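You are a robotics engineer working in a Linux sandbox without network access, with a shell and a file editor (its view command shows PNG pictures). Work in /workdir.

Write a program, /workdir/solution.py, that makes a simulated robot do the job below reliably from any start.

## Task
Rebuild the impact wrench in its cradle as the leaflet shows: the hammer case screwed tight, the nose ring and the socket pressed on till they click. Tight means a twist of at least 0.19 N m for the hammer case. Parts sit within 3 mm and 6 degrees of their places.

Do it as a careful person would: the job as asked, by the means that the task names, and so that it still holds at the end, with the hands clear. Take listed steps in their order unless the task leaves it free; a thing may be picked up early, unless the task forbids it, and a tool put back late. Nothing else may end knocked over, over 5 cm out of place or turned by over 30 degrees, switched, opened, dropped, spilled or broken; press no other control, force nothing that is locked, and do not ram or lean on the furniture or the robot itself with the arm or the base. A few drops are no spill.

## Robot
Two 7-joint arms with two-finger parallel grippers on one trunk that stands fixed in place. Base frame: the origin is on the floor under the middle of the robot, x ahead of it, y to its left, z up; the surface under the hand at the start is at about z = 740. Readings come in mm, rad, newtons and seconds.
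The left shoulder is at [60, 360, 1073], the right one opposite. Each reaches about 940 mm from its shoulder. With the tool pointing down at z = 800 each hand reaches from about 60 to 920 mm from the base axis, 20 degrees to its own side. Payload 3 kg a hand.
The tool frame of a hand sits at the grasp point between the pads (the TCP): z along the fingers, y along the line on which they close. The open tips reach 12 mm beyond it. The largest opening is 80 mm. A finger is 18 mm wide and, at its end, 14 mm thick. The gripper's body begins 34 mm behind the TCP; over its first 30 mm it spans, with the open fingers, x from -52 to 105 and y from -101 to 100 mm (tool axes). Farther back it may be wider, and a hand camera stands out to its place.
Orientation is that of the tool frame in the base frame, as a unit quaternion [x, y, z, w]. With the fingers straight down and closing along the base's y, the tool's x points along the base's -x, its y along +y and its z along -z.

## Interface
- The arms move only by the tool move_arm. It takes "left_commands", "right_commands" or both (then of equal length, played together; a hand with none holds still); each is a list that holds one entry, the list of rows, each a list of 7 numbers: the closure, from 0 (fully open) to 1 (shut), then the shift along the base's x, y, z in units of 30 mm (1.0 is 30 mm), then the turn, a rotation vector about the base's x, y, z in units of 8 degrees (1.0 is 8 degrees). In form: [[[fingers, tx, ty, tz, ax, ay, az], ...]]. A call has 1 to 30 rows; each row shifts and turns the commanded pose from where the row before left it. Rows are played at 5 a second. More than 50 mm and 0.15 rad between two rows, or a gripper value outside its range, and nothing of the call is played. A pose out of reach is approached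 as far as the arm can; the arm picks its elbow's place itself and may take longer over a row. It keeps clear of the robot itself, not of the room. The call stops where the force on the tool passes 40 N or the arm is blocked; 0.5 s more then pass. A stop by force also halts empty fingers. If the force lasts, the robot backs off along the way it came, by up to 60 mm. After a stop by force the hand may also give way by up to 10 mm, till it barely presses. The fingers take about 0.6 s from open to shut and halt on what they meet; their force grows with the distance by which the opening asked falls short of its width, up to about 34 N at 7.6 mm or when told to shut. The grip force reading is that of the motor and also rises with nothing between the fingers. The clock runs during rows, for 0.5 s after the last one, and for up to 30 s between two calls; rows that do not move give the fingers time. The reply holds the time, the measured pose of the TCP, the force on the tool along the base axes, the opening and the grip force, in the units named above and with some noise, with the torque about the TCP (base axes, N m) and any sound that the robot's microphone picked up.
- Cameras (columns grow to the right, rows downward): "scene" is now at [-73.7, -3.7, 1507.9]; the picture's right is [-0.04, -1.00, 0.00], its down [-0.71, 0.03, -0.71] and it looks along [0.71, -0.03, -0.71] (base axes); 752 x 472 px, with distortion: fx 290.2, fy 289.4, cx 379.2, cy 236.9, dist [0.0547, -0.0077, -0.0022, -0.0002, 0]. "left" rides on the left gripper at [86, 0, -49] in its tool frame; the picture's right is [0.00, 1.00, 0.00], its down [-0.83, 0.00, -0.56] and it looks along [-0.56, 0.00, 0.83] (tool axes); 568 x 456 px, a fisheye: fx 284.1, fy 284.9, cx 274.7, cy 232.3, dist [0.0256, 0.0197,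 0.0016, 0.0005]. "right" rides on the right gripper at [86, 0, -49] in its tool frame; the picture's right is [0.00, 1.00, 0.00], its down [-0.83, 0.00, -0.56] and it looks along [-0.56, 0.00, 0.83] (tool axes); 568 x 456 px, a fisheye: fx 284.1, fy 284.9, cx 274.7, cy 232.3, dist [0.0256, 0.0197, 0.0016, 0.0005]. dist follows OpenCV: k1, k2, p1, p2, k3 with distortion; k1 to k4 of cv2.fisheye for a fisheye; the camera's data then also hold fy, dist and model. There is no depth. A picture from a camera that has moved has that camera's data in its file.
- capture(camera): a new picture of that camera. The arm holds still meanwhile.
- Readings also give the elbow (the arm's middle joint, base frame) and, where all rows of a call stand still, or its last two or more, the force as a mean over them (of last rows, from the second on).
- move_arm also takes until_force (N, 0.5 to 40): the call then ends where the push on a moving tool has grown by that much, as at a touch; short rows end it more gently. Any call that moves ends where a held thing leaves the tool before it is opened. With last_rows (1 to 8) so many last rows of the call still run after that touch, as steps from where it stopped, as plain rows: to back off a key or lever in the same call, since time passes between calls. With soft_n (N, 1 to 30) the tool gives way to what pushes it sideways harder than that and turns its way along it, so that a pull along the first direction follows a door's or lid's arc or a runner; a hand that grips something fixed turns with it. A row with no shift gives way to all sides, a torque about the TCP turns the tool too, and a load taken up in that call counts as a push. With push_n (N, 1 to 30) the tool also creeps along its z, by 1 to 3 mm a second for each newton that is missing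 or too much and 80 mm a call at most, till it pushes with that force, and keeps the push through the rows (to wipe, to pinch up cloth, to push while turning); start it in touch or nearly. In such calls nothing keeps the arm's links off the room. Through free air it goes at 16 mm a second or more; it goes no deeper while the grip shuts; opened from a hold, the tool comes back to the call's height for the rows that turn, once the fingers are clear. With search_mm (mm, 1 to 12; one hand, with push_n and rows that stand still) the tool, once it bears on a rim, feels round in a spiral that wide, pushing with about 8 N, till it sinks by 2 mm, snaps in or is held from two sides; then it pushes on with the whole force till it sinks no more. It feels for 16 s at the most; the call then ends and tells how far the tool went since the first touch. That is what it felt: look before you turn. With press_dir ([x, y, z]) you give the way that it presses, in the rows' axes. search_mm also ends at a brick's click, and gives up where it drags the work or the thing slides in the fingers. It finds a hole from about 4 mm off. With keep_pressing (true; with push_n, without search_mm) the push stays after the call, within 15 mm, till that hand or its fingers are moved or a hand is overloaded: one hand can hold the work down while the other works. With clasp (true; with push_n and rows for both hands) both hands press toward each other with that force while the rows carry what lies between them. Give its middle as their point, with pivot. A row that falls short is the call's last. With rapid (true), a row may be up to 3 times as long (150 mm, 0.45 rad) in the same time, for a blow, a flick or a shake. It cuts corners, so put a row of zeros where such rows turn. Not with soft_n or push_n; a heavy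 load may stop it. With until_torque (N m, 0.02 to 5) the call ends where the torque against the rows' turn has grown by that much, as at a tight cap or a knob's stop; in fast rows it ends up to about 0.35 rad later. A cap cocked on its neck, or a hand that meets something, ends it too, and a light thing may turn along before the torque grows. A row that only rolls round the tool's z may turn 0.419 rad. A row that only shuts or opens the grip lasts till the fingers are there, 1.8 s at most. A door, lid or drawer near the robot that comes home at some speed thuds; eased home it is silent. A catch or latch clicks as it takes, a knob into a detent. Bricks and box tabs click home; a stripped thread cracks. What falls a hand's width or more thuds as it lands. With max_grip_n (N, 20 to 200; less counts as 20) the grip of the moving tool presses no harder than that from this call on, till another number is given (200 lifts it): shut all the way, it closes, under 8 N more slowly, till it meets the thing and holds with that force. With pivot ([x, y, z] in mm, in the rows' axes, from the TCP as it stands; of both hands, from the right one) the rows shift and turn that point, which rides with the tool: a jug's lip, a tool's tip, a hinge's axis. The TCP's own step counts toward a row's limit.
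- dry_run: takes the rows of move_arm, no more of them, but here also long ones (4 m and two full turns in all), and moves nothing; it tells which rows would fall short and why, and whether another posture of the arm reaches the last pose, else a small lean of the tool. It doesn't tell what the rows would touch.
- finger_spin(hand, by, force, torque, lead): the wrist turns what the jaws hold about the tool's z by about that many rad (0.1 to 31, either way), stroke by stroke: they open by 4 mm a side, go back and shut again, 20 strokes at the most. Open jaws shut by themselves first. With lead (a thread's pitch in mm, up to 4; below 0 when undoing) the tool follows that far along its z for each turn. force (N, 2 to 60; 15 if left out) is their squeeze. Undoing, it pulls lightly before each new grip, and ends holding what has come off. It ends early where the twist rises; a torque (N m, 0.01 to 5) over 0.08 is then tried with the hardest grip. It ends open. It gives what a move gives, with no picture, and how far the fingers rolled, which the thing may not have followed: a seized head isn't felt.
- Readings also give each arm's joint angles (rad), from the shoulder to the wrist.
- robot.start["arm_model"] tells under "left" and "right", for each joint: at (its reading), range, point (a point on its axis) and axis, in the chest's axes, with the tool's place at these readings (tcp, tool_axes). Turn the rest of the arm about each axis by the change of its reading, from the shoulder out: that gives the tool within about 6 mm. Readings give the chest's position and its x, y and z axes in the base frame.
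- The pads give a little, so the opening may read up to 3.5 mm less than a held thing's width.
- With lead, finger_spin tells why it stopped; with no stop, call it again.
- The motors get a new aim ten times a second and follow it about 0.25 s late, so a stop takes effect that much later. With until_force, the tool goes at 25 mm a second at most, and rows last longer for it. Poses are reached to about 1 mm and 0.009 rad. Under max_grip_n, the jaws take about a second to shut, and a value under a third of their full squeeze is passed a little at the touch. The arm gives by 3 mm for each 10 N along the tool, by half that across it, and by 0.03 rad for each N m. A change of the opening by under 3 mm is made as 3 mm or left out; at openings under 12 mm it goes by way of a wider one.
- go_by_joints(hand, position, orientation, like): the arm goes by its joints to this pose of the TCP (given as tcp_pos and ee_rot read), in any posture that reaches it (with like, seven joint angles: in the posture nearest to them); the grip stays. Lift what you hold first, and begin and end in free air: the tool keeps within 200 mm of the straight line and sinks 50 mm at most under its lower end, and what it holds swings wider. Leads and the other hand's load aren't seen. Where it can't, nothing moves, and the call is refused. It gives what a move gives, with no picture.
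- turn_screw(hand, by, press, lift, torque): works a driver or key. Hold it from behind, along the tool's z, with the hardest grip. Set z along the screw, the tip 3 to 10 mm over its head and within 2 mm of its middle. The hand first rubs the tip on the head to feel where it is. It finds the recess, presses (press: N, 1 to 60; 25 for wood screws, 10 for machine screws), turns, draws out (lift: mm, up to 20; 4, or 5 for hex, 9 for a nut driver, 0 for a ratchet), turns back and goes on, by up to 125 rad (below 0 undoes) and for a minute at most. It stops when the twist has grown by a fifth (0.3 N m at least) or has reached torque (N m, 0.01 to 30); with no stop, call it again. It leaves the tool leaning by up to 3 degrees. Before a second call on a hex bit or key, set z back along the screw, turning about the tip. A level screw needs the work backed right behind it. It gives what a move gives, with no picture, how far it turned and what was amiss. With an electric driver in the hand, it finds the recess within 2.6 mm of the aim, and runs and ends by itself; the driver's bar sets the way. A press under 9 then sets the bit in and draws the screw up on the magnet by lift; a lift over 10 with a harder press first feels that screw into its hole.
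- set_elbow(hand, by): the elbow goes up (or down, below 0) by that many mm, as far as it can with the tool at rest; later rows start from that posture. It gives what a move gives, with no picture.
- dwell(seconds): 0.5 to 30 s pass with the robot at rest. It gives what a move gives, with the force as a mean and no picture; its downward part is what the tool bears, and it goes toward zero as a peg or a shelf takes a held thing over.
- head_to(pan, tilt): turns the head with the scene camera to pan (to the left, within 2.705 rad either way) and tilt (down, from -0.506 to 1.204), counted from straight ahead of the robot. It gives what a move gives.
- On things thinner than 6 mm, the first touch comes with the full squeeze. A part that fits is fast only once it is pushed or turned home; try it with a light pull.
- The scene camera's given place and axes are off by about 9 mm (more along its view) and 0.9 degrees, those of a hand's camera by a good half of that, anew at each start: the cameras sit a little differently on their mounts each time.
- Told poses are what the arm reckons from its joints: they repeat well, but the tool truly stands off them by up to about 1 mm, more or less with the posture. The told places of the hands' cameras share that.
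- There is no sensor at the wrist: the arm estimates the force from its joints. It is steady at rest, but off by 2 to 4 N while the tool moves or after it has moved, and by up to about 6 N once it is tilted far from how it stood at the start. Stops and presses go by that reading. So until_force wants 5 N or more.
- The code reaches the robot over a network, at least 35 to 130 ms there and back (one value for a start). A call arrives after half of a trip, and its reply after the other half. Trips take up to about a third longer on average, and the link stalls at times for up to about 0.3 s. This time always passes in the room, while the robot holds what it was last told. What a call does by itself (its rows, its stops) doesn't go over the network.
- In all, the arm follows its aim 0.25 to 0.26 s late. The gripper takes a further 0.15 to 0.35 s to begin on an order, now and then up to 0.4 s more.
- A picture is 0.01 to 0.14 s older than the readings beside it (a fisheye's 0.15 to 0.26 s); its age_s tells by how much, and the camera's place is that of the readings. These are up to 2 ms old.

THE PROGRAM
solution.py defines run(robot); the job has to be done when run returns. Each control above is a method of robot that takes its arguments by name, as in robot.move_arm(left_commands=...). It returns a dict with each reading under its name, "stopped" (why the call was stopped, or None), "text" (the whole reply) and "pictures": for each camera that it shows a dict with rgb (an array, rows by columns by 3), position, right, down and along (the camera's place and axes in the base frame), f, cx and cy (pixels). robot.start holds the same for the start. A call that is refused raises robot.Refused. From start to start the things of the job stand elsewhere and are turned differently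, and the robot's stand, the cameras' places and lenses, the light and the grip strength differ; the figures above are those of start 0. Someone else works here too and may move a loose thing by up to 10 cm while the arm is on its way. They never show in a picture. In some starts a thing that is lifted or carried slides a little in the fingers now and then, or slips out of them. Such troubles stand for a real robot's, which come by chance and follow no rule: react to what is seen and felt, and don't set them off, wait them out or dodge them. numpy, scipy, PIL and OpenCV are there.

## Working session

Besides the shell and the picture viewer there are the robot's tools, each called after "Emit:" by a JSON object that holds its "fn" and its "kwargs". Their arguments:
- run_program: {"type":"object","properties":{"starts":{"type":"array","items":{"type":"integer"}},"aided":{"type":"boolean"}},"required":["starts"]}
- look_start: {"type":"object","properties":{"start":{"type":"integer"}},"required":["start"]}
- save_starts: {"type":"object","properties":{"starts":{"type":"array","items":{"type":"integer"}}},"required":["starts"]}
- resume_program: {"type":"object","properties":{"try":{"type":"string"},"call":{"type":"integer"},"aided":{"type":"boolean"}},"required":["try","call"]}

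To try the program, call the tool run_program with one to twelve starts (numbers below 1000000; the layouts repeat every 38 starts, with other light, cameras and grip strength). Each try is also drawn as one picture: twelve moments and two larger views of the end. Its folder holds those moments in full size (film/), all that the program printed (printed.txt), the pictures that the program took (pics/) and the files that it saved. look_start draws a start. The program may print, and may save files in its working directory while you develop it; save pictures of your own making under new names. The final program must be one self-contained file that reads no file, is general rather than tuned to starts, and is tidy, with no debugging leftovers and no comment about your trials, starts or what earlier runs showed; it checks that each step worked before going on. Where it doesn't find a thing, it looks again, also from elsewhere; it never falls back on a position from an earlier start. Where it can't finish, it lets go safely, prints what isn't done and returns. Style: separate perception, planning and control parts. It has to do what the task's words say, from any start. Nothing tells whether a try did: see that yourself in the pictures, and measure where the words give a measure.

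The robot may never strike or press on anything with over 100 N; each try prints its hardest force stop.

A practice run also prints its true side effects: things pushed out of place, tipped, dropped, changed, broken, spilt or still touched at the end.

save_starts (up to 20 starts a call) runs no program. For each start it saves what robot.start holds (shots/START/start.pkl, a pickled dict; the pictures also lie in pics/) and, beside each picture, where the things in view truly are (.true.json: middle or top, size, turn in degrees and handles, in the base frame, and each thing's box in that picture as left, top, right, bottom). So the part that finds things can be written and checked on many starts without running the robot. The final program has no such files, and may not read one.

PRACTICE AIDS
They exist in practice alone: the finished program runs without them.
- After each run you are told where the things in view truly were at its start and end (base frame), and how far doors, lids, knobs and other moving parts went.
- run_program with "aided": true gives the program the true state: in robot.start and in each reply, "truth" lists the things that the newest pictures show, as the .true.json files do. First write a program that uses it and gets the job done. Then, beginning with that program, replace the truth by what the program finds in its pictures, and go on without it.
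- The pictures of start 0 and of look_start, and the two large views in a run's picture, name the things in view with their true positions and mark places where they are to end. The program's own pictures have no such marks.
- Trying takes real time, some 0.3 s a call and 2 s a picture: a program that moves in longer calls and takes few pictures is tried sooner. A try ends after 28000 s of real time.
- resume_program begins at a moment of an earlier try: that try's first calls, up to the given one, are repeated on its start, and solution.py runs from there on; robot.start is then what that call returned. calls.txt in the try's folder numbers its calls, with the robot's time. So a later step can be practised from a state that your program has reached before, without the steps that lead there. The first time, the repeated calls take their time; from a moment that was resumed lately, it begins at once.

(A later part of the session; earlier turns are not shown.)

```bash
cd /workdir && cat src/40_search.py src/20_models.py
```

```text
# ======================================================================
# Perception: searching for a part
# ======================================================================

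class Patch:
    """The edges that a view shows around a point, at 1 pixel a mm, sorted by their direction."""

    DIRECTIONS = 12

    def __init__(self, view, middle, half):
        ahead = unit(middle - view.eye)
        across = unit(np.cross(ahead, view.camera.R[:, 1]))
        self.frame = Pose(np.array([across, np.cross(ahead, across), ahead]).T, view.eye)
        self.depth, self.half = np.linalg.norm(middle - view.eye), half
        u, v = np.meshgrid(*[np.arange(-half, half + 1.0)] * 2)
        pixels = view.project(self.frame(np.dstack([u, v, np.full(u.shape, self.depth)])))
        image = sample(view.smooth, pixels, cv2.INTER_CUBIC)
        dx, dy = (cv2.Sobel(image, -1, *order) / 8 for order in ((1, 0), (0, 1)))
        xx, xy, yy = (dx * dx).mean(-1), (dx * dy).mean(-1), (dy * dy).mean(-1)
        angle = 0.5 * np.arctan2(2 * xy, xx - yy)
        slope = np.sqrt(xx + yy)
        step, grid = np.dstack([np.cos(angle), np.sin(angle)]), np.dstack([u, v]) + half
        crest = (slope >= sample(slope, grid + step)) & (slope >= sample(slope, grid - step))
        contrast = slope / (image.mean(-1) + 25)
        clear = crest * view.framed(pixels) * contrast / (contrast + 0.05)
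        layers = []
        for k in range(self.DIRECTIONS):
            layer = (255 * clear * np.cos(angle - k * np.pi / self.DIRECTIONS) ** 12).astype(np.uint8)
            layers.append(cv2.GaussianBlur(cv2.dilate(layer, np.ones((3, 3), np.uint8)), (0, 0), 1.1))
        self.layers = np.array(layers)

    def project(self, points):
        q = self.frame.local(points)
        return q[..., :2] * self.depth / q[..., 2:] + self.half

    def votes(self, points, tangents, span):
        """How well (0 to 255) each set of edge points meets edges, for shifts of -span to span pixels in twos."""
        pixels = self.project(points)
        along = self.project(points + tangents) - pixels
        layer = np.rint(np.arctan2(along[..., 0], -along[..., 1]) * self.DIRECTIONS / np.pi).astype(int) % self.DIRECTIONS
        windows = sliding_window_view(self.layers, (2 * span + 1,) * 2, (1, 2))[..., ::2, ::2]
        corner = np.clip(np.rint(pixels).astype(int) - span, 0, windows.shape[1] - 1)
        return windows[layer, corner[..., 1], corner[..., 0]].sum(1, dtype=np.uint16) // points.shape[1]


@lru_cache(maxsize=None)
def aspect(shape, slant, bearing, count=56):
    """Evenly spread edge points (from the middle) and tangents, as seen from one direction."""
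    sight = turn(UP, bearing) @ turn((0, 1, 0), slant) @ UP
    points, tangents = shape.outline(shape.middle + 280 * sight, 0.8)
    seen_length = np.cumsum(np.linalg.norm(np.cross(tangents, sight), axis=1))
    chosen = np.searchsorted(seen_length, (np.arange(count) + 0.5) / count * seen_length[-1])
    return np.array([points[chosen] - shape.middle, tangents[chosen]]) @ turn(UP, bearing)


@lru_cache(maxsize=None)
def attitudes(part, tumbled):
    """The ways in which a part may be turned at rest; a tumbled one may also be upside down."""
    shape = part.shape
    tilts = [0, 8, 15, 22, 29] + [tilt + more for tilt in part.lying_tilts for more in (-10, 0, 11)]
    if tumbled:
        tilts += [40, 52] + [tilt + more for tilt in part.lying_tilts for more in (-23, 23)]
        tilts += [180, 170, 160, 150] * (not part.two_way)
    spacing, found = np.clip(260 / shape.radius, 6, 12), []
    for tilt in tilts:
        rolls = np.arange(0, shape.period or 1, 20) if part is not ANVIL or not 60 < tilt < 120 else [0]
        ways = np.linspace(0, 360, max(1, round(360 * np.sin(np.radians(tilt)) / spacing)), endpoint=False)
        found += [turn(UP, way) @ turn((0, 1, 0), tilt) @ turn(UP, roll) for way in ways for roll in rolls]
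    return np.array(found)


def rough_poses(views, shape, turns, middles, shifts, count=3):
    """The likeliest poses among the turns, each with its middle moved by one of the shifts.

    The first three differ in their axes, further ones in their axes or their places.
    """
    axes, span = turns[:, :, 2], 2 * int(0.45 * np.linalg.norm(shifts, axis=1).max() + 1.5)
    half = int(1.1 * shape.radius + np.linalg.norm(middles - middles.mean(0), axis=1).max() / 2) + span + 6
    total = np.zeros((len(turns), len(shifts)), np.uint16)
    for view in views:
        patch = Patch(view, middles.mean(0), half)
        sight = unit(view.eye - middles)
        own = np.einsum("nij,ni->nj", turns, sight)
        slants = 6 * np.rint(np.degrees(np.arccos(own[:, 2])) / 6).astype(int)
        bearings = 10 * np.rint(np.degrees(np.arctan2(own[:, 1], own[:, 0])) / 10).astype(int) % (shape.period or 10)
        edges = np.array([aspect(shape, *key) for key in zip(slants.tolist(), bearings.tolist())])
        side = unit(np.cross(axes, sight))
        frames = np.stack([np.cross(side, axes), side, axes], 1)
        votes = patch.votes(edges[:, 0] @ frames + middles[:, None], edges[:, 1] @ frames, span)
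        cell = np.clip(np.rint((patch.project(middles.mean(0) + shifts) - patch.half + span) / 2), 0, span).astype(int)
        total += votes[:, cell[:, 1], cell[:, 0]]
    best, fresh, found = total.max(1), np.ones(len(turns), bool), []
    for rank in range(count):
        k = np.argmax(best * (fresh | (rank > 2)))
        shift, alike = shifts[total[k].argmax()], axes @ axes[k] > 0.97
        pose = Pose(turns[k], middles[k] + shift - turns[k] @ shape.middle)
        found.append(Fit(pose, best[k] / (255 * len(views) * shape.clarity)))
        total[np.ix_(alike, np.linalg.norm(shifts - shift, axis=1) < 4)] = 0
        best[alike], fresh[alike] = total[alike].max(1), False
    return found


def resting_poses(views, shape, turns, around, lows, reach, count=3):
    """Rough poses with the middle within reach (mm) of around and the lowest point at one of the lows."""
    drops = -((shape.skin - shape.middle) @ turns[:, 2].T).min(0)
    middles = np.c_[np.tile(around[:2], (len(turns), 1)), np.mean(lows) + drops]
    steps = np.arange(-reach, reach + 0.1, 1.5)
    shifts = np.stack(np.meshgrid(steps, steps, lows - np.mean(lows)), -1).reshape(-1, 3)
    return rough_poses(views, shape, turns, middles, shifts, count)


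def tones(rgb):
    """Brightness, warmth and yellowness, each on a log scale."""
    r, g, b = np.moveaxis(np.log(np.maximum(rgb, 0) + 6), -1, 0)
    return np.stack([(r + g + b) / 3, r - b, g - (r + b) / 2], -1)


def tone_match(views, part, pose, screens=()):
    """How well (0 to 1) the colour inside the part's outline suits the part."""
    shape, seen = part.shape, [np.zeros((0, 3))]
    middle, spread = pose(shape.middle), np.linspace(-1.3, 1.3, 32) * shape.radius
    for view in views:
        ahead = unit(middle - view.eye)
        across = unit(np.cross(ahead, view.camera.R[:, 1]))
        points = middle + ahead * shape.radius + spread[:, None, None] * across + spread[:, None] * np.cross(ahead, across)
        points = points.reshape(-1, 3)
        points = points[shape.hides(pose.local(points), pose.local(view.eye), -0.8) & view.shows(points)]
        if screens and len(points):
            along = points[:, None] + unit(view.eye - points)[:, None] * np.arange(2.2 * shape.radius, 0, -1.5)[:, None]
            inside = shape.distance(pose.local(along.reshape(-1, 3))).reshape(len(points), -1) < 0.5
            points = along[np.arange(len(points)), inside.argmax(1)]
            points = points[~screened(view, points, screens)]
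        if len(points):
            seen.append(tones(sample(view.smooth, view.project(points)[None]))[0] - view.table_tone)
    seen = np.vstack(seen)
    if not len(seen):
        return 0.0
    off = np.linalg.norm((np.median(seen, 0) - part.tone) / (0.5, 0.3, 0.12))
    return float(np.exp(-0.5 * max(off - 1.3, 0) ** 2))


def credit(views, part, pose):
    """How believable (0 to 1) a pose is by the part's colour, its way up and its depth in the table."""
    sunk = TABLE - pose(part.shape.skin)[:, 2].min()
    upturned = pose.tilt > 130 and not part.two_way
    return tone_match(views, part, pose) * np.clip(1.5 - sunk / 4, 0, 1) * (0.85 if upturned else 1)


def best_views(views, point, size, count=5):
    """The nearest views that show all within size (mm) of the point."""
    around = point + size * np.array([[0, 0, 0], [1, 0, 0], [-1, 0, 0], [0, 1, 0], [0, -1, 0]])
    showing = [view for view in views if view.shows(around).all() and np.linalg.norm(view.eye - point) < 450]
    return sorted(showing, key=lambda view: np.linalg.norm(view.eye - point))[:count]


def match_part(views, part, around, lows, tumbled, screens, count=3):
    """A few fits of a part whose middle is near around; their scores include the colour."""
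    fits, reach = [], 12 if part.shape.radius < 40 else 21
    for rough in resting_poses(views, part.shape, attitudes(part, tumbled), around, lows, reach, count):
        if rough.score * tone_match(views, part, rough.pose) > 0.2:
            fit = fit_pose(views, part.shape, rough.pose, (3, 3, 3), (8, 8, 8), screens=screens,
                           reaches=(4, 3, 2, 1.5, 1.5), step=2.0)
            fits.append(Fit(fit.pose, fit.score * credit(views, part, fit.pose)))
    return fits
# ======================================================================
# Models (mm and degrees; a part's z runs up its axis from its underside)
# ======================================================================

SIDES = {"left": 1, "right": -1}
TABLE = 740.0
WALL_FROM_BORE = 610.0
BOARD_THICKNESS = 9.0
FINGERTIP = 12.0
NOMINAL_MOUNT = Pose(np.array([[0, 1, 0], unit([-0.8265, 0, -0.563]), unit([-0.563, 0, 0.8265])]).T, (86, 0, -48.8))

# The gripper's body, the box at its back, the camera and the wrist, in the tool's frame.
PALM = Shape(boxes=[((0, 0, -53), (20, 102, 17)), ((0, 0, -92), (31, 102, 22)), ((-40, 0, -65), (12, 17, 19)),
                    ((92, 0, -68), (19, 19, 19)), ((52, 0, -88), (22, 8, 12))],
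             tubes=[(0, 46, -270, -110)], box_edges=False)


@lru_cache(maxsize=256)
def fingers(opening):
    """The two fingers in the tool's frame."""
    boxes = []
    for side in (-1, 1):
        boxes += [((0, side * (opening / 2 + 7), FINGERTIP - 9.5), (9, 7, 9.5)),
                  ((0, side * (opening / 2 + 14), -11), (10, 7, 4)),
                  ((0, side * (opening / 2 + 17), -25), (10.5, 10, 10))]
    return Shape(boxes=boxes, box_edges=False)


def board(pegs):
    """A parts board with its pegs (radius, top, x, y)."""
    corners = [(x, y, BOARD_THICKNESS) for x, y in ((125, 105), (-125, 105), (-125, -105), (125, -105))]
    return Shape(tubes=[(0, r, BOARD_THICKNESS, top, x, y) for r, top, x, y in pegs],
                 boxes=[((0, 0, BOARD_THICKNESS / 2), (125, 105, BOARD_THICKNESS / 2))],
                 lines=zip(corners, corners[1:] + corners[:1]), box_edges=False)


BOARDS = {"left": board([(13, 17, 5, 60), (4.5, 22, 5, 60), (15, 18, 5, -2), (11, 18, -70, -12)]
                        + [(r, top, *p) for r, top in ((4.5, 13.5), (2, 20)) for p in ((76, 68), (86, 31), (76, -8))]),
          "right": board([(5.5, 17, -3, -63), (9, 17, -70, 5), (11, 16.5, -3, 3), (7.5, 22, -3, 3),
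                          (11, 16.5, -70, 65), (5, 22, -70, 65)])}

# The housing and its cradle have their origin in the middle of the bore's rim, x along the handle.
HOUSING = Shape(tubes=[(25.4, 27.5, -9, 0), (23.7, 30.6, -56, -9), (31.2, 40.1, -66, -42)],
                boxes=[((43.5, 0, -2), (10.5, 17, 43))],
                rims=[(25.5, 0.2), (27.5, -0.5), (27.6, -8.5), (30.4, -9), (40.1, -42)],
                walls=[(27.6, -8, 27.6, -1), (30.8, -42, 30.8, -9)], box_edges=False)
HANDLE = Shape(boxes=[((66, 0, -15), (12, 17, 50)), ((105, 0, -30), (28, 22, 36)), ((150, 0, -10), (24, 32, 56)),
                      ((150, 0, -45), (22, 55, 22))], box_edges=False)
BASE_PLATE = Shape(boxes=[((73, 0, -69.5), (127, 77.5, 4.3))],
                   lines=[((-40, y, -65.2), (190, y, -65.2)) for y in (-77.5, 77.5)], box_edges=False)
RIM_HEIGHT = 74.2
RED_FROM_BORE = 58.0

# The leaflet's stand has its origin on its foot line and x pointing up its face.
LEAFLET_WIDTH, LEAFLET_SLOPE = 420, 60.0
LEAFLET = Shape(boxes=[((150, 0, 0), (150, LEAFLET_WIDTH / 2 + 15, 0.1))], box_edges=False)

PINS = [12.1 * level(a)[:2] for a in (0, 120, 240)]


def dog_edges(side):
    """The edges of one of the hammer's two wedge-shaped dogs."""
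    corners = [side * np.array(c) for c in ((14, -3.6), (22.2, -6.6), (23, 0), (22.2, 6.6), (14, 3.6))]
    top = [((*a, 29), (*b, 29)) for a, b in zip(corners, corners[1:] + corners[:1])]
    return top + [((*c, 22), (*c, 29)) for c in corners if c[1]]


@dataclass(frozen=True, eq=False)
class Part:
    """A kind of part.

    tone: its colour against the table's (see tones); waist: width, bottom and top of the round
    stretch that the fingers take; holds: heights of the TCP on its axis; seat: the height of its
    underside over the housing's rim when home; fall: how far above that it may be let go;
    mate: the part that centres it; yaw: its turn in the housing, if that matters; rests: the tilts
    at which it may be put down (upright, leaning so that it rights itself, lying); two_way: whether
    either end may be up; squeeze: how far under its width the fingers are told to shut.
    """
    name: str
    shape: Shape
    tone: tuple
    waist: tuple
    holds: tuple
    seat: float
    fall: float = 6.0
    mate: str = None
    yaw: float = None
    rests: tuple = (0,)
    two_way: bool = False
    squeeze: float = 80.0

    @property
    def lying_tilts(self):
        return [tilt for tilt in self.rests if tilt > 45]


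STATOR = Part("stator", Shape(
    tubes=[(19.4, 22.9, 0, 32), (13.2, 19.5, 2, 29)], rims=[(22.8, 0.3), (22.8, 31.7), (19.4, 31.9)],
    walls=[(22.85, 0, 22.85, 32)]),
    tone=(-0.95, 0.13, -0.02), waist=(45.8, 0, 32), holds=(35,), seat=-42.5, fall=26, rests=(0, 25, 90), two_way=True)
ROTOR = Part("rotor", Shape(
    tubes=[(0, 3.5, 0, 8.5), (0, 12.4, 8.5, 35), (0, 4.9, 35, 64)],
    rims=[(12.2, 8.7), (12.45, 31), (12.4, 35), (5.2, 35), (4.75, 63.8), (3.4, 0)],
    walls=[(12.3, 8.5, 12.4, 35), (4.95, 35, 4.8, 64), (3.5, 0, 3.5, 8)], clarity=0.85),
    tone=(-0.8, 0.25, 0.06), waist=(9.8, 35, 64), holds=(61, 58), seat=-47.5, fall=9, rests=(90,))
PLATE = Part("bearing plate", Shape(
    tubes=[(5.4, 24.2, 0, 11.4), (5.4, 23.7, 11, 12)], rims=[(24.2, 0), (23.7, 11.9), (9.45, 12), (5.4, 11.9)],
    walls=[(24.2, 0, 24.2, 11)]),
    tone=(0.3, -0.3, -0.03), waist=(48.4, 0, 11.5), holds=(16,), seat=-10.5, fall=9.5, mate="rotor")
CARRIER = Part("planet carrier", Shape(
    tubes=[(5.6, 19, 0, 4)] + [(0, 1.95, 4, 18.5, *p) for p in PINS],
    rims=[(18.95, 0.3), (19, 3.9), (5.6, 4), (5.5, 0.3)] + [(1.7, 18.3, *p) for p in PINS],
    walls=[(1.95, 4, 1.95, 18, *p) for p in PINS], period=120),
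    tone=(-1.2, -0.25, -0.05), waist=(38, 0, 4), holds=(10,), seat=1.8, mate="rotor", yaw=0)
PLANET = Part("planet gear", Shape(
    tubes=[(2.35, 6.8, 0, 9)], rims=[(7.1, 0), (7, 9)] + [(2.1, 9)] * 3, walls=[(7.3, 0, 7.3, 9)]),
    tone=(-0.3, 0.85, 0.3), waist=(14.4, 0, 9), holds=(12.5,), seat=6.3, fall=11, mate="planet carrier",
    rests=(0, 25, 90), two_way=True)
RING_GEAR = Part("ring gear", Shape(
    tubes=[(19.9, 24.3, 0, 14)], rims=[(24.25, 0.2), (24.3, 13.8), (19.9, 13.9), (20, 0.3)],
    walls=[(24.25, 0, 24.25, 14)]),
    tone=(-0.38, -0.05, -0.02), waist=(48.6, 0, 14), holds=(14,), seat=1.8, mate="planet carrier", two_way=True)
CAM_SHAFT = Part("cam shaft", Shape(
    tubes=[(0, 18.5, 0, 5.5), (0, 5.9, 5, 42), (0, 2.9, 42, 49), (0, 2.4, 49, 50)],
    rims=[(18.5, 0), (18.5, 5.5), (5.85, 5.5), (5.75, 41.9), (2.4, 49.6)] + [(2.4, 5.5, *p) for p in PINS],
    walls=[(5.9, 5.5, 5.9, 42), (2.9, 42, 2.9, 49)], period=120, clarity=0.9),
    tone=(-0.25, -0.24, -0.03), waist=(11.8, 6, 42), holds=(31,), seat=16.2, fall=1.5, mate="planet carrier",
    rests=(0, 30, 110))
SEAT = Part("spring seat", Shape(
    tubes=[(6.5, 15.9, 0, 3), (6.5, 8.7, 3, 8)], rims=[(15.8, 0.3), (15.85, 2.9), (8.8, 3.3), (8.5, 7.7), (6.5, 7.8)],
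    walls=[(8.7, 3, 8.7, 8)]),
    tone=(0.0, 0.78, 0.3), waist=(31.8, 0, 3), holds=(7,), seat=21, fall=16, mate="cam shaft")
SPRING = Part("spring", Shape(
    tubes=[(10.1, 13.6, 1, 21)], rims=[(13.5, 1.2), (13.5, 20.8), (10.1, 20.9), (10, 1.5)], walls=[(13.9, 2, 13.9, 20)]),
    tone=(-0.5, -1.23, -0.1), waist=(27.6, 1, 21), holds=(16,), seat=24.2, mate="cam shaft", rests=(0, 25, 90), two_way=True)
HAMMER = Part("hammer", Shape(
    tubes=[(6.5, 23.3, 0, 22)], boxes=[((s * 18.3, 0, 25.5), (4.2, 4.5, 3.5)) for s in (-1, 1)],
    rims=[(23.2, 0.3), (23.3, 22), (6.55, 22)], walls=[(23.25, 0, 23.25, 22)],
    lines=dog_edges(1) + dog_edges(-1), box_edges=False, period=180),
    tone=(-1.15, -0.26, -0.04), waist=(46.6, 0, 22), holds=(18,), seat=34.5, mate="cam shaft", yaw=90, rests=(0, 25, 90))
ANVIL = Part("anvil", Shape(
    tubes=[(0, 10.4, 0, 7), (0, 8.8, 7, 30.3)],
    boxes=[((0, s * 15.4, 3.5), (3.5, 5.5, 3.5)) for s in (-1, 1)] + [((0, 0, 36.6), (6.2, 6.2, 6.3))],
    rims=[(10.35, 0.3), (10.35, 7), (8.6, 30.3)], walls=[(8.9, 7, 8.9, 30), (10.35, 0, 10.35, 7)], period=180),
    tone=(-0.35, -0.05, 0.0), waist=(17.6, 7, 30), holds=(23,), seat=56.7, fall=3, mate="cam shaft", yaw=90, rests=(0, 96))
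WASHER = Part("thrust washer", Shape(
    tubes=[(9.6, 14.9, 0.3, 3)], rims=[(14.8, 0.6), (14.85, 3), (9.6, 2.8)]),
    tone=(0.7, -0.2, 0.0), waist=(29.8, 0, 3), holds=(7,), seat=63.7, fall=14, mate="anvil", two_way=True)
CASE = Part("hammer case", Shape(
    tubes=[(28.1, 29.7, 0, 10), (25.2, 29.5, 10, 45), (25.2, 28.4, 45, 76), (10, 23.4, 76, 84), (10, 17.1, 84, 93.4)],
    rims=[(29.5, 0), (28.3, 76), (17.1, 93.2), (10, 93.4)],
    walls=[(29.95, 1, 29.9, 20), (29.75, 20, 29.4, 45), (29.4, 45, 28.5, 75), (17.1, 84, 17.1, 93)],
    clarity=0.8),
    tone=(-0.36, -0.21, -0.03), waist=(58, 10, 76), holds=(79, 72), seat=-9, fall=10, rests=(0, 90))
NOSE_RING = Part("nose ring", Shape(
    tubes=[(17, 24.6, 1, 9.5), (18, 23, 0, 11)], rims=[(24.6, 1.2), (24.6, 9.3), (17, 9.5), (16.9, 1.2)],
    walls=[(24.85, 1, 24.85, 10)]),
    tone=(-1.03, -0.18, -0.02), waist=(49.4, 1, 10), holds=(12,), seat=75, fall=8, mate="hammer case", two_way=True,
    squeeze=3.0)
SOCKET = Part("socket", Shape(
    tubes=[(7, 13.4, 0, 15), (10, 13.4, 15, 38)], rims=[(13.25, 0.2), (13.25, 37.8)], walls=[(13.45, 0, 13.45, 38)]),
    tone=(-1.2, -0.25, -0.04), waist=(26.9, 0, 38), holds=(26,), seat=87, fall=9, mate="anvil", rests=(0, 90))

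# The leaflet's order.
STEPS = [STATOR, ROTOR, PLATE, CARRIER, PLANET, PLANET, PLANET, RING_GEAR, CAM_SHAFT,
         SEAT, SPRING, HAMMER, ANVIL, WASHER, CASE, NOSE_RING, SOCKET]
```

```bash
cd /workdir && cat dev/t50.py dev/t51.py dev/st.py dev/cfg.sh dev/sub.py; sed -n 1,60p src/48_close.py
```

```text
# review offline: RUN STATE VIEWS side
from st import *
run,sn,vn,side=sys.argv[1],int(sys.argv[2]),int(sys.argv[3]),sys.argv[4]
b,d=state(run,sn)
V=[unpack(v) for v in pickle.load(open(rd(run)+(f'/views{vn:04d}.pkl' if vn else '/views.pkl'),'rb'))[side]]
drop=sys.argv[5:] 
b.loose=[t for t in b.loose if t.part.name not in drop]
print([t.part.name for t in b.loose],[p.name for p in b.missing])
_m=S.match_part
def m(views,part,around,*a):
    f=_m(views,part,around,*a); print('  try',part.name,around.round(),[(x.pose(part.shape.middle).round(),round(x.pose.tilt),round(x.score,2),round(tone_match(views,part,x.pose),2)) for x in f]); return f
S.match_part=m
_f=S.find_parts
def f(views,chart,odd,wanted,*a):
    like=odd * (np.linalg.norm((chart.tone - wanted[0].tone) / (0.6, 0.35, 0.14), axis=-1) < 1.6)
    cv2.imwrite('/workdir/pics/a.png',cv2.resize(np.hstack([np.clip(chart.tone[...,0]*60+128,0,255),odd*100,like*100]).astype(np.uint8)[::-1],None,fx=1.4,fy=1.4))
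    return _f(views,chart,odd,wanted,*a)
S.find_parts=f
b.review(side,V); print([(t.part.name,t.middle.round(),round(t.score,2)) for t in b.loose])
from t31 import *
run,n=sys.argv[1],int(sys.argv[2])
b,d=state(run,n); part=b.next_part; th=next(t for t in b.loose if t.part is part); arm=Sim(b.side_of(th.middle))
print(th.middle,pp(th.pose),'leaflet',pp(b.fixtures[2][1]))
rel=b.relief(but=th); G=grasps(arm,th,rel,True); print(len(G))
for g in G[:40]: print(f'{g.cost:.1f} lean {lean_of(g.tool):.0f}',g.tool.p,g.tool.axis,f'yaw {arm.wrist_turn(g.tool)[0]:.0f}',arm.best_posture(g.tool,rel)[1])
m=th.middle
print(np.array([rel.heights(np.array([[x,y,0] for x in m[0]+np.arange(-60,130,15)],float),1) for y in m[1]+np.arange(-120,121,30)]).round().astype(int)-740)
from env import *
BY={p.name:p for p in STEPS}
def pp(P): return f'{P.p} t{P.tilt:.1f}@{heading(P.axis):.0f} y{P.yaw:.1f}'
def rd(run): return f'/workdir/runs/{run}' if os.path.isdir(f'/workdir/runs/{run}') else sorted(glob.glob(f'/workdir/runs/{run}*'))[-1]
def state(run,n):
    d=pickle.load(open(f'{rd(run)}/s{n:04d}.pkl','rb')); T=lambda L:[Thing(BY[n],Pose(R,p),s) for n,R,p,s in L]
    b=Bench(Pose(*d['housing']),{h:Pose(*p) for h,p in zip(SIDES,d['boards'])},Pose(*d['leaflet'])); b.loose=T(d['loose']); b.stack=T(d['stack'])
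    for k,(c0,m) in d['bare'].items():
        c=Chart.__new__(Chart); c.points=c0+2.*np.dstack([*np.indices(m.shape),0*m]); c.count=m; b.bare[k]=c,m
    return b,d
def unpack(d):
    v=View.__new__(View); v.__dict__.update(d); v.rgb=cv2.imdecode(d['rgb'],1); v.tool=Pose(*d['tool']); v.camera=Pose(*d['camera']); v.eye=v.camera.p; return v
def rec(f):
    d=pickle.load(open(f,'rb')); K=dict(HOUSING=HOUSING,CRADLE=HANDLE,HANDLE=HANDLE,BASE_PLATE=BASE_PLATE,PALM=PALM,LEAFLET=LEAFLET,**BOARDS,**{p.name:p.shape for p in STEPS})
    d['views']=[unpack(v) for v in d['views']]; d['screens']=[(K[n] if isinstance(n,str) else fingers(n),Pose(R,p)) for n,R,p in d['screens']]
    d['thing']=Thing(BY[d['part']],Pose(*d['pose']),d['score']); return d
def recs(run,pat='*'): return sorted(glob.glob(f'{rd(run)}/v{pat}.pkl'))
#!/bin/bash
# cfg.sh [RUN CALL] [UNTIL]: set up resume (or a whole run) and build
cd /workdir
if [ -n "$2" ]; then d=runs/$1; [ -d $d ] || d=$(ls -d runs/$1* | tail -1); printf '{"state":"/workdir/%s/s%04d.pkl","call":%d,"until":%d}' $d $2 $2 ${3:-99} > dev/cfg.json; else echo "{\"until\":${1:-99}}" > dev/cfg.json; fi
python3 dev/build.py dev/wrap.py $X; python3 dev/lint.py | head; cat dev/cfg.json; date
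def sub(f,a,b,n=1):
    f='/workdir/src/'+f if not f.startswith(('/','src','dev')) else f
    s=open(f).read(); assert a in s,(f,a); open(f,'w').write(s.replace(a,b) if n==0 else s.replace(a,b,n))
# ======================================================================
# Perception: close looks
# ======================================================================

class Group:
    """The edges of several solids that are seen from one place, as one shape."""

    def __init__(self, solids, eye, step):
        self.middle, self.clarity, rows = solids[0][1].p, 1.0, []
        for shape, pose in solids:
            points, tangents = shape.outline(pose.local(eye), step)
            points, seen = pose(points), np.ones(len(points), bool)
            for other, place in solids:
                if place is not pose:
                    seen &= ~other.hides(place.local(points), place.local(eye), 0.3)
            rows.append(np.c_[points, tangents @ pose.R.T][seen])
        self.rows = np.vstack(rows)

    def outline(self, eye, step):
        return self.rows[:, :3], self.rows[:, 3:]


def register(view, solids, screens):
    """Shifts a view so that it shows the solids where they are known to be."""
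    group = Group(solids, view.eye, 1.5)
    fit = fit_pose([view], group, Pose(), (2, 2, 0.15), (0.001,) * 3, swing(UP, group.middle - view.eye), screens,
                   reaches=(4, 3, 2, 1.5))
    view.shift(-fit.pose.p)
    return fit.score


def refit(views, thing, screens, shift=(3, 3, 3), twist=(8, 8, 8)):
    """The thing as new views show it near where it was."""
    fit = fit_pose(views, thing.part.shape, thing.pose, shift, twist, screens=screens)
    return Thing(thing.part, fit.pose, fit.score)


def outline_score(views, thing, screens):
    """The share of a thing's edges that the views show, where edges that fall together count once."""
    shape, seen, total = thing.part.shape, 0.0, 1e-6
    for view in views:
        points, pixels, normals = visible_edges(view, shape, thing.pose, 1.0, screens)
        if len(points):
            gaps, clear = view.edge_offsets(pixels, normals, 1.5)
            weights = 1 / np.exp(-cdist(pixels, pixels, "sqeuclidean") / 4).sum(1)
            seen, total = seen + weights @ (clear * np.exp(-(gaps / 0.9) ** 2)), total + weights.sum()
    return seen / total / shape.clarity


def support(thing, solids):
    """How believable (0 to 1) a pose is by the gap between the thing and what it could rest on."""
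    points = thing.pose(thing.part.shape.skin)
    gap = min([points[:, 2].min() - TABLE] + [shape.distance(pose.local(points)).min() for shape, pose in solids])
    return float(np.clip(1.1 - gap / 15, 0.8, 1))


def recognise(views, thing, least_rise, most_rise, screens):
    """The thing as close views show it, however it is turned; what stands nearly upright stands flat."""
    if not views:
        return Thing(thing.part, thing.pose, 0.0)
```

```bash
cd /workdir && sed -n 60,160p src/48_close.py; cat src/50_space.py
```

```text
        return Thing(thing.part, thing.pose, 0.0)
    lows = thing.pose(thing.part.shape.skin)[:, 2].min() + np.arange(least_rise, most_rise, 1.5)
    fits = sorted(match_part(views, thing.part, thing.middle, lows, True, screens, 20), key=lambda fit: -fit.score)
    guesses = [refit(views, Thing(thing.part, start.pose), screens) for start in [thing] + fits[:5]]
    guesses += [refit(views, guess.upturned, screens) for guess in guesses if guess.pose.tilt > 130]
    for guess in guesses:
        guess.score = min(guess.score, outline_score(views, guess, screens) + 0.05)
        guess.score *= credit(views, guess.part, guess.pose) * support(guess, screens)
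    best = max(guesses, key=lambda guess: guess.score)
    vertical = UP * np.sign(best.pose.axis[2])
    if angle_between(best.pose.axis, vertical) < 1.5 + 30 / best.part.shape.radius:
        flat = Thing(best.part, best.pose.turned(swing(best.pose.axis, vertical), best.middle))
        return Thing(best.part, refit(views, flat, screens, twist=(0.01, 0.01, 8)).pose, best.score)
    return best


def fit_seated(views, part, home, screens):
    """A part as the views show it at its home, where shade may change its colour."""
    seen = refit(views, Thing(part, home), screens, (0.5, 0.5, 0.5), (0.5, 0.5, 3))
    return Thing(part, seen.pose, seen.score * tone_match(views, part, seen.pose, screens) ** 0.4)


def find_on_work(views, part, home, screens):
    """A part as close views show it at its home or askew above it."""
    seated, askew = fit_seated(views, part, home, screens), recognise(views, Thing(part, home), 0, 30, screens)
    return askew if askew.score > seated.score + 0.08 else seated


def is_home(thing, home):
    """Whether a thing sits well within what is asked."""
    part, off = thing.part, thing.middle - home(thing.part.shape.middle)
    tilt = min(thing.pose.tilt, 180 - thing.pose.tilt) if part.two_way else thing.pose.tilt
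    turned = part.yaw is not None and abs(wrap(thing.pose.yaw - home.yaw, part.shape.period)) > 5
    return bool(np.linalg.norm(off[:2]) < 2.2 and abs(off[2]) < 2.5 and tilt < 4.5 and not turned)


def fit_held(views, part, held, screens):
    """A part in the first view's fingers, which centre it between them but may let it slide and swing."""
    def attempt(start, give):
        fit = fit_pose(views, part.shape, start, give * np.array([0.2, 0.08, 0.15]), (0.3, 0.5 * give, 1.5), tool.R, screens)
        gripped = pad_contact(part, fit.pose.inv() @ tool, 11) > 0
        return Thing(part, fit.pose, fit.score * gripped * tone_match(views, part, fit.pose, screens))

    def way(thing):
        return np.linalg.norm(thing.pose(part.shape.coarse_skin) - firm.pose(part.shape.coarse_skin), axis=1).max()

    def close_score(thing):
        return fit_pose(views[:1], part.shape, thing.pose, (0.1,) * 3, (0.1,) * 3, screens=screens, reaches=(1.5,)).score

    def merit(thing):
        return thing.score - min(0.02 * way(thing), 0.08) - 0.04 * max(thing.middle[2] - firm.middle[2], 0)

    tool = views[0].tool
    firm = attempt(tool @ held, 1)
    swung = [tool @ held.turned(turn((0, 1, 0), angle), np.zeros(3)).shifted((0, 0, 8)) for angle in range(-48, 49, 6)]
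    slides = np.array([(x, 0, z) for x, z in product(np.arange(-12, 12.1, 1.5), repeat=2)]) @ tool.R.T
    rough = rough_poses(views, part.shape, np.array([pose.R for pose in swung]),
                        np.array([pose(part.shape.middle) for pose in swung]), slides)
    near = [firm.pose.shifted(tool.R @ (x, 0, z)) for x, z in ((0, 0), (2, 0), (-2, 0), (0, 2), (0, -2))]
    guesses = [firm] + [attempt(start, 4) for start in near + [fit.pose for fit in rough]]
    to_beat = max(close_score(guess) for guess in guesses if way(guess) < 2.5) + 0.04
    return max((guess for guess in guesses if way(guess) < 2.5 or close_score(guess) > to_beat), key=merit)


def fit_square(views, anvil, screens):
    """The anvil, turned and shifted as its square drive shows."""
    starts = [Thing(ANVIL, anvil.pose @ Pose(turn(UP, yaw))) for yaw in range(-40, 41, 10)]
    return max((refit(views, start, screens, (0.7, 0.7, 0.3), (0.1, 0.1, 6)) for start in starts), key=lambda seen: seen.score)


def brightness(view, points):
    """The brightness, on a log scale, at a 2-D array of points."""
    return tones(sample(view.smooth, view.project(points), cv2.INTER_CUBIC))[..., 0]


def groove_strength(views, pose):
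    """How strongly the socket's side is ringed where the groove near its drive end would be."""
    outward = np.array([level(angle) for angle in range(0, 360, 3)])
    points, ridges = pose(13.4 * outward[:, None] + np.arange(4.5, 15.6, 0.5)[:, None] * UP), [0.0]
    for view in views:
        shade = cv2.blur(brightness(view, points), (1, 5))
        ridge = (shade - cv2.blur(shade, (9, 1)))[:, 7:-7]
        facing = np.sum(outward @ pose.R.T * unit(view.eye - points[:, 11]), 1) > 0.35
        ridges += list(np.minimum(ridge.std(1), 0.15)[facing & view.shows(points[:, 11])])
    return np.mean(ridges)


def drive_end_first(views, socket):
    """The socket with its axis starting from the drive end."""
    return max(socket, socket.upturned, key=lambda way: groove_strength(views, way.pose))


def square_turn(views, socket):
    """The turn (degrees) of the dark square hole in the socket's underside, and how clear it is (0 to 1)."""
    pose, angles = refit(views, socket, (), (1, 1, 1), (0.1, 0.1, 0.1)).pose, np.radians(np.arange(0, 360, 3))
    circle = np.c_[np.cos(angles), np.sin(angles), 0 * angles]
    points = pose(np.arange(6.5, 8.6, 0.25)[:, None, None] * circle)
    shade = np.mean([sample(view.smooth, view.project(points)).mean((0, 2)) for view in views], 0)
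    wave = np.mean(shade * np.exp(4j * angles))
    return np.degrees(np.angle(wave)) / 4, 2 * abs(wave) ** 2 / (shade.var() + 1e-6)
# ======================================================================
# Planning: free room and the arms' postures
# ======================================================================

HOVER = 50.0


def tool_axes(yaw=0.0, lean=0.0):
    """The tool pointing down, then leaning its tip away from the camera's side, then turned."""
    return turn(UP, yaw) @ turn((0, 1, 0), -lean) @ np.diag([-1.0, 1.0, -1.0])


def camera_at(point, yaw=0.0, lean=0.0):
    """The tool's pose that puts its camera at a point."""
    R = tool_axes(yaw, lean)
    return Pose(R, point - R @ NOMINAL_MOUNT.p)


def lean_of(tool):
    return angle_between(tool.axis, -UP)


class Relief:
    """What is in an arm's way: the heights of all things on a grid of 1 mm, the wall, and poses that have failed."""

    CORNER, SIZE = np.array([200, -900]), np.array([1000, 1800])

    def __init__(self, solids, wall_y, base=None, barred=()):
        self.wall_y, self.barred = wall_y, barred
        self.top = np.full(self.SIZE, TABLE, np.float32) if base is None else base.top.copy()
        for shape, pose in solids:
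            points = pose(shape.fine_skin)
            np.maximum.at(self.top, self._cells(points), points[:, 2].astype(np.float32))
        self._widened = {}

    def _cells(self, points):
        return tuple(np.clip(np.rint(points[:, :2] - self.CORNER).astype(int), 0, self.SIZE - 1).T)

    def heights(self, points, margin):
        """The top of whatever is within margin (sideways) of each point."""
        if margin not in self._widened:
            self._widened[margin] = cv2.dilate(self.top, disc(margin))
        return self._widened[margin][self._cells(points)]

    def gap(self, points, margin):
        """How far the points may sink before one is within margin of something."""
        return float(np.min(points[:, 2] - self.heights(points, margin)))

    def hand_gap(self, tool, opening, margin=2):
        """How far the hand may sink; the body keeps more distance than the fingers."""
        return min(self.gap(tool(fingers(opening).skin), margin), self.gap(tool(PALM.coarse_skin), margin + 5) - 3)

    def bars(self, tool):
        """Whether a pose is like one that has failed, at or a little before that one."""
        return any(np.trace(tool.R.T @ other.R) > 2.88 and np.linalg.norm((tool.p - other.p)[:2])
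                   < 15 + 50 * np.linalg.norm(tool.axis[:2]) for other in self.barred)

    def raised(self, tool, clearance=14):
        """The pose, lifted until the open hand is well clear."""
        return tool.shifted(max(0.0, clearance - self.hand_gap(tool, 80, 14)) * UP)


class Linkage:
    """An arm's joints, after the robot's own model of them. A posture is a row of seven angles."""

    # The underside of a ball that is as thick as the links.
    BELLY = 55 * np.array([-UP] + [share * level(a) - drop * UP for share, drop in ((0.8, 0.6), (1, 0))
                                   for a in range(0, 360, 45)])

    def __init__(self, side, model, chest):
        self.side, self.outward = side, np.array([0.0, SIDES[side], 0.0])
        self.rest, self.limits, self.axes = (np.array(model[key]) for key in ("at", "range", "axis"))
        self.points = np.add(model["point"], chest)
        self.rest_tool = Pose(np.array(model["tool_axes"]).T, np.add(model["tcp"], chest))
        self.shoulder = self.points[0]

    def wrist_turn(self, tool):
        """The tool's yaw, counted on from the middle of the wrist's range, and how far it is from there."""
        middle = heading(tool.p - 150 * tool.axis - self.shoulder) - 45 * SIDES[self.side]
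        yaw = heading(-(swing(tool.axis, -UP) @ tool.R)[:, 0])
        return middle + wrap(yaw - middle), abs(wrap(yaw - middle))

    def may_reach(self, tool):
        """A quick guess whether the arm is long enough and the wrist turns far enough."""
        wrist = tool.p - 207 * tool.axis - self.shoulder
        along = wrist @ tool.axis
        stretch = np.hypot(along, np.linalg.norm(wrist - along * tool.axis) - 88)
        return 260 < stretch < 710 and self.wrist_turn(tool)[1] < 160

    def frames(self, postures):
        """For each posture: the tool's axes and place, and a point and the direction of each joint's axis."""
        R, shift, points, axes = np.tile(np.eye(3), (len(postures), 1, 1)), 0, [], []
        for point, axis, angles in zip(self.points, self.axes, (postures - self.rest).T):
            points.append(R @ point + shift)
            axes.append(R @ axis)
            R = R @ Rotation.from_rotvec(np.outer(angles, axis)).as_matrix()
            shift = points[-1] - R @ point
        return R @ self.rest_tool.R, R @ self.rest_tool.p + shift, np.array(points), np.array(axes)

    def solve(self, postures, tool, rounds=4, roll=1.0):
        """The postures, brought to a pose by the least turning, as the arm does it; and which of them got there."""
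        ease = np.r_[np.ones(6), roll]
        for _ in range(rounds):
            R, p, points, axes = self.frames(postures)
            miss = np.c_[(tool.p - p) / 300, Rotation.from_matrix(tool.R @ R.transpose(0, 2, 1)).as_rotvec()]
            rates = np.dstack([np.cross(axes, p - points) / 300, axes]).transpose(1, 0, 2) * ease[:, None]
            step = (rates @ np.linalg.solve(rates.transpose(0, 2, 1) @ rates + 1e-3 * np.eye(6), miss[..., None]))[..., 0]
            postures = postures + ease * step / np.maximum(1, np.linalg.norm(step, axis=1) / 0.5)[:, None]
        return postures, np.linalg.norm(miss, axis=1) < 0.01

    def follow(self, posture, path):
        """The postures that the arm takes by itself along a path of poses."""
        postures = [posture[None]]
        for pose in path:
            postures.append(self.solve(postures[-1], pose)[0])
        return np.vstack(postures[1:])

    def strain(self, postures, relief):
        """How awkward each posture is; infinite at a joint's end, or with a link too near a thing or the wall."""
        R, p, points, axes = self.frames(postures)
        elbow, wrist = points[3], points[4]
        forearm = ((0, 0), (0, 75), (95, 0), (95, 75), (190, 35), (290, 0))
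        middles = np.array([p - 207 * R[..., 2], elbow + 55 * axes[3], elbow - 55 * axes[3]]
                           + [wrist + SIDES[self.side] * (back * axes[4] - bulge * axes[5]) for back, bulge in forearm])
        links = (middles[:, :, None] + self.BELLY).transpose(1, 0, 2, 3).reshape(len(p), -1, 3)
        gap = (links[..., 2] - relief.heights(links.reshape(-1, 3), 16).reshape(len(p), -1)).min(1)
        to_wall = np.minimum(links[..., 1].min(1), p[:, 1] + (R[:, 1] @ PALM.coarse_skin.T).min(1)) - relief.wall_y
        room = np.minimum(postures - self.limits[:, 0], self.limits[:, 1] - postures)
        usable = (gap > 12) & (to_wall > 10) & (room.min(1) > 0.12) & (postures[:, 3] > 0.72)
        cost = (4 * np.maximum(0.45 - room, 0).sum(1) + 2.5 * axes[3][:, 2] ** 2 + (postures[:, 4] / 3) ** 2
                + np.maximum(50 - to_wall, 0) / 15)
        return np.where(usable & (elbow[:, 2] > self.shoulder[2]), cost, np.inf)

    def best_posture(self, tool, relief, near=None):
        """The least awkward posture for a pose and for drawing back from it, rather one close to near; its strain."""
        azimuth = np.radians(heading(tool.p - 150 * tool.axis - self.shoulder)) * self.axes[0, 2]
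        wrists = ((0, 0.9), (0, -0.2), (1.2, 0.8), (-1.2, 0.8), (2.2, 0.5), (-2.2, 0.5))
        seeds = np.array([(azimuth - 0.55 * swivel, 0.7, swivel, 1.7, *wrist, -0.8)
                          for swivel, wrist in product((0, 0.6, -0.6, 1.2, -1.2), wrists)])
        postures, met = self.solve(seeds, tool, 12, roll=10)
        middle = self.limits.mean(1)
        postures = middle + np.radians(wrap(np.degrees(postures - middle)))
        drawn_back = self.solve(postures, tool.shifted(-HOVER * tool.axis), 3)[0]
        strain = np.where(met, self.strain(np.r_[postures, drawn_back], relief).reshape(2, -1).max(0), np.inf)
        best = np.argmin(strain + (0 if near is None else 0.1 * np.linalg.norm(postures - near, axis=1)))
        return postures[best], strain[best]


@dataclass
class Route:
    """Poses to go through in straight lines; after the first, a swing by the joints through (pose, posture) stops."""
    path: list
    stops: list = ()


def straight_route(arm, goal, relief):
    """A route in straight lines on which the hand and its load pass over everything."""
    start, riders = arm.aim, arm.riders
    first, last = (arm.wrist_turn(tool)[0] for tool in (start, goal))
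    count = 1 + int(max(np.linalg.norm((goal.p - start.p)[:2]) / 24, abs(last - first) / 7.5,
                        angle_between(start.axis, goal.axis) / 6))
    poses = []
    for share in np.linspace(0, 1, count + 1):
        lean = swing(-UP, unit(start.axis + share * (goal.axis - start.axis)))
        poses.append(Pose(lean @ tool_axes(first + share * (last - first)), start.p + share * (goal.p - start.p)))
    heights = np.array([pose.p[2] + max(0.0, arm.clearance - relief.gap(pose(riders), 16)) for pose in poses])
    heights = np.minimum(np.maximum.accumulate(heights), np.maximum.accumulate(heights[::-1])[::-1])
    return Route([Pose(pose.R, (*pose.p[:2], z)) for pose, z in zip(poses, heights)] + [goal])


def joint_route(arm, goal, posture, relief):
    """The lowest route that rises, swings into the posture by the joints and sinks; or None."""
    riders = arm.riders
    for rises in sorted(product((0, 25, 55, 90, 130, 180), repeat=2), key=sum):
        tops = [end.shifted(rise * UP) for end, rise in zip((arm.aim, goal), rises)]
        first, last = (arm.follow(angles, [top] * 2)[-1] for angles, top in zip((arm.posture, posture), tops))
        between = np.linspace(first, last, 1 + 18 * (1 + int(np.abs(last - first).max() / 1.2)))
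        R, p, _, _ = arm.frames(between)
        points = (riders @ R.transpose(0, 2, 1) + p[:, None]).reshape(-1, 3)
        if relief.gap(points, 16) > arm.clearance + 6 and stays_usable(arm.strain(between, relief)):
            stops = [(Pose(R[k], p[k]), between[k]) for k in range(18, len(between) - 1, 18)]
            return Route([tops[0], goal], stops + [(tops[1], last)])
    return None


def stays_usable(strains):
    """Whether a row of postures, which may begin with unusable ones, soon is usable and stays so."""
    usable = np.isfinite(strains)
    return usable[min(usable.argmax(), len(usable) // 3):].all()


def plan_route(arm, goal, final, relief):
    """A route to goal that leaves the arm in a good posture for going on to final; None if there is none."""
    posture, least = arm.best_posture(final, relief, arm.posture)
    straight = straight_route(arm, goal, relief)
    strains = arm.strain(arm.follow(arm.posture, straight.path + [final]), relief)
    straight = straight if stays_usable(strains) else None
    if straight and strains[-1] < least + 0.6 or np.isinf(least):
        return straight
    return joint_route(arm, goal, posture, relief) or straight
```

```bash
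cd /workdir && cp -r src src_bak7 && cd dev && time python3 t50.py 033_start31 404 428 right | tail -30; python3 t50.py 033_start29 312 338 right "hammer case" | tail -30
```

```text
[] ['socket']
  try socket [ 902. -508.  753.] []
  try socket [ 964. -458.  753.] []
  try socket [ 964. -458.  753.] []
  try socket [ 699. -365.  753.] [(array([ 687., -354.,  764.]), 46, np.float64(0.21), 0.94)]
  try socket [ 901. -510.  753.] []
  try socket [ 964. -458.  753.] []
  try socket [ 902. -508.  753.] []
  try socket [ 704. -367.  753.] []
  try socket [ 964. -458.  753.] []
  try socket [ 964. -454.  753.] []
  try socket [689. -84. 753.] []
  try socket [728. -82. 753.] []
  try socket [ 715. -368.  753.] []
  try socket [ 899. -517.  753.] []
  try socket [756. -82. 753.] []
  try socket [808. -82. 753.] []
  try socket [653. -83. 753.] []
  try socket [669. -84. 753.] []
  try socket [841. -82. 753.] []
  try socket [ 477. -414.  753.] []
  try socket [775. -82. 753.] []
[]
['nose ring', 'socket'] ['hammer case']
  try hammer case [ 828. -233.  753.] [(array([ 808., -233.,  808.]), 52, np.float64(0.12), 1.0), (array([ 810., -223.,  798.]), 40, np.float64(0.13), 1.0), (array([ 832., -231.,  788.]), 113, np.float64(0.13), 1.0)]
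  try hammer case [ 835. -238.  753.] [(array([ 831., -231.,  784.]), 114, np.float64(0.12), 1.0), (array([ 814., -234.,  800.]), 50, np.float64(0.12), 1.0), (array([ 816., -247.,  796.]), 113, np.float64(0.1), 1.0)]
  try hammer case [ 836. -237.  753.] [(array([ 814., -236.,  799.]), 50, np.float64(0.13), 1.0), (array([ 821., -240.,  794.]), 112, np.float64(0.12), 1.0), (array([ 831., -222.,  788.]), 114, np.float64(0.13), 1.0)]
  try hammer case [ 835. -235.  753.] [(array([ 814., -233.,  802.]), 52, np.float64(0.13), 1.0), (array([ 823., -241.,  793.]), 112, np.float64(0.12), 1.0), (array([ 839., -215.,  799.]), 40, np.float64(0.09), 1.0)]
  try hammer case [ 833. -230.  753.] [(array([ 812., -225.,  806.]), 52, np.float64(0.11), 1.0), (array([ 831., -230.,  788.]), 113, np.float64(0.12), 1.0), (array([ 833., -211.,  807.]), 37, np.float64(0.15), 1.0)]
  try hammer case [ 830. -215.  753.] [(array([ 810., -231.,  807.]), 52, np.float64(0.11), 1.0), (array([ 828., -232.,  794.]), 110, np.float64(0.13), 1.0), (array([ 808., -202.,  810.]), 52, np.float64(0.1), 1.0)]
  try hammer case [ 845. -248.  753.] [(array([ 829., -237.,  780.]), 116, np.float64(0.09), 1.0)]
  try hammer case [ 835. -218.  753.] [(array([ 825., -239.,  795.]), 111, np.float64(0.1), 1.0), (array([ 814., -229.,  802.]), 53, np.float64(0.11), 1.0), (array([ 826., -215.,  797.]), 112, np.float64(0.13), 1.0)]
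  try hammer case [ 846. -247.  753.] [(array([ 826., -226.,  790.]), 116, np.float64(0.13), 1.0)]
  try hammer case [ 847. -244.  753.] [(array([ 828., -237.,  780.]), 114, np.float64(0.11), 1.0)]
  try hammer case [ 661. -103.  753.] [(array([ 668., -118.,  771.]), 89, np.float64(0.16), 1.0), (array([ 671., -119.,  777.]), 100, np.float64(0.12), 1.0), (array([ 666., -118.,  770.]), 88, np.float64(0.15), 1.0)]
  try hammer case [ 490. -373.  753.] [(array([ 505., -375.,  793.]), 102, np.float64(0.09), 1.0)]
  try hammer case [ 697. -104.  753.] [(array([ 706., -126.,  789.]), 81, np.float64(0.16), 1.0), (array([ 703., -126.,  788.]), 100, np.float64(0.15), 1.0), (array([ 715., -126.,  789.]), 99, np.float64(0.16), 1.0)]
  try hammer case [ 842. -212.  753.] [(array([ 825., -233.,  790.]), 113, np.float64(0.08), 1.0), (array([ 824., -211.,  796.]), 113, np.float64(0.14), 1.0)]
  try hammer case [ 827. -182.  753.] [(array([ 835., -161.,  810.]), 52, np.float64(0.12), 1.0), (array([ 811., -174.,  791.]), 113, np.float64(0.12), 1.0), (array([ 840., -174.,  787.]), 99, np.float64(0.17), 1.0)]
  try hammer case [ 853. -250.  753.] []
  try hammer case [ 546. -167.  753.] [(array([ 534., -188.,  771.]), 89, np.float64(0.12), 1.0), (array([ 532., -187.,  776.]), 98, np.float64(0.12), 1.0), (array([ 560., -186.,  781.]), 89, np.float64(0.1), 0.96)]
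  try hammer case [ 538. -214.  753.] [(array([ 527., -220.,  789.]), 68, np.float64(0.18), 1.0), (array([ 524., -219.,  775.]), 93, np.float64(0.2), 1.0), (array([ 535., -235.,  774.]), 91, np.float64(0.13), 1.0)]
  try hammer case [ 840. -204.  753.] [(array([ 825., -221.,  796.]), 112, np.float64(0.1), 1.0), (array([ 826., -184.,  795.]), 30, np.float64(0.11), 1.0), (array([ 849., -181.,  791.]), 102, np.float64(0.14), 0.99)]
  try hammer case [ 529. -107.  753.] [(array([ 534., -126.,  771.]), 89, np.float64(0.15), 1.0), (array([ 524., -116.,  769.]), 89, np.float64(0.1), 1.0), (array([ 529., -116.,  773.]), 102, np.float64(0.1), 1.0)]
  try hammer case [ 859. -247.  753.] []
  try hammer case [ 856. -232.  753.] []
  try hammer case [ 555. -266.  753.] [(array([ 555., -284.,  791.]), 79, np.float64(0.12), 1.0), (array([ 536., -271.,  774.]), 101, np.float64(0.15), 1.0), (array([ 538., -271.,  778.]), 80, np.float64(0.13), 1.0)]
  try hammer case [ 604. -108.  753.] [(array([ 612., -123.,  783.]), 93, np.float64(0.12), 1.0), (array([ 616., -117.,  772.]), 86, np.float64(0.13), 1.0), (array([ 609., -126.,  773.]), 90, np.float64(0.09), 1.0)]
  try hammer case [ 760. -109.  753.] [(array([ 777., -129.,  789.]), 68, np.float64(0.12), 1.0), (array([ 767., -128.,  795.]), 81, np.float64(0.2), 1.0), (array([ 765., -125.,  783.]), 103, np.float64(0.18), 1.0)]
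  try hammer case [ 536. -131.  753.] [(array([ 534., -151.,  771.]), 89, np.float64(0.15), 1.0)]
  try hammer case [ 551. -505.  753.] []
  try hammer case [ 805. -117.  753.] [(array([ 785., -138.,  777.]), 112, np.float64(0.16), 1.0), (array([ 784., -137.,  784.]), 69, np.float64(0.14), 1.0), (array([ 802., -126.,  792.]), 69, np.float64(0.15), 1.0)]
[('nose ring', array([ 775., -310.,  755.]), 0.73), ('socket', array([ 798., -400.,  754.]), 0.63)]
real	0m6.475s
user	0m6.422s
sys	0m0.477s
```

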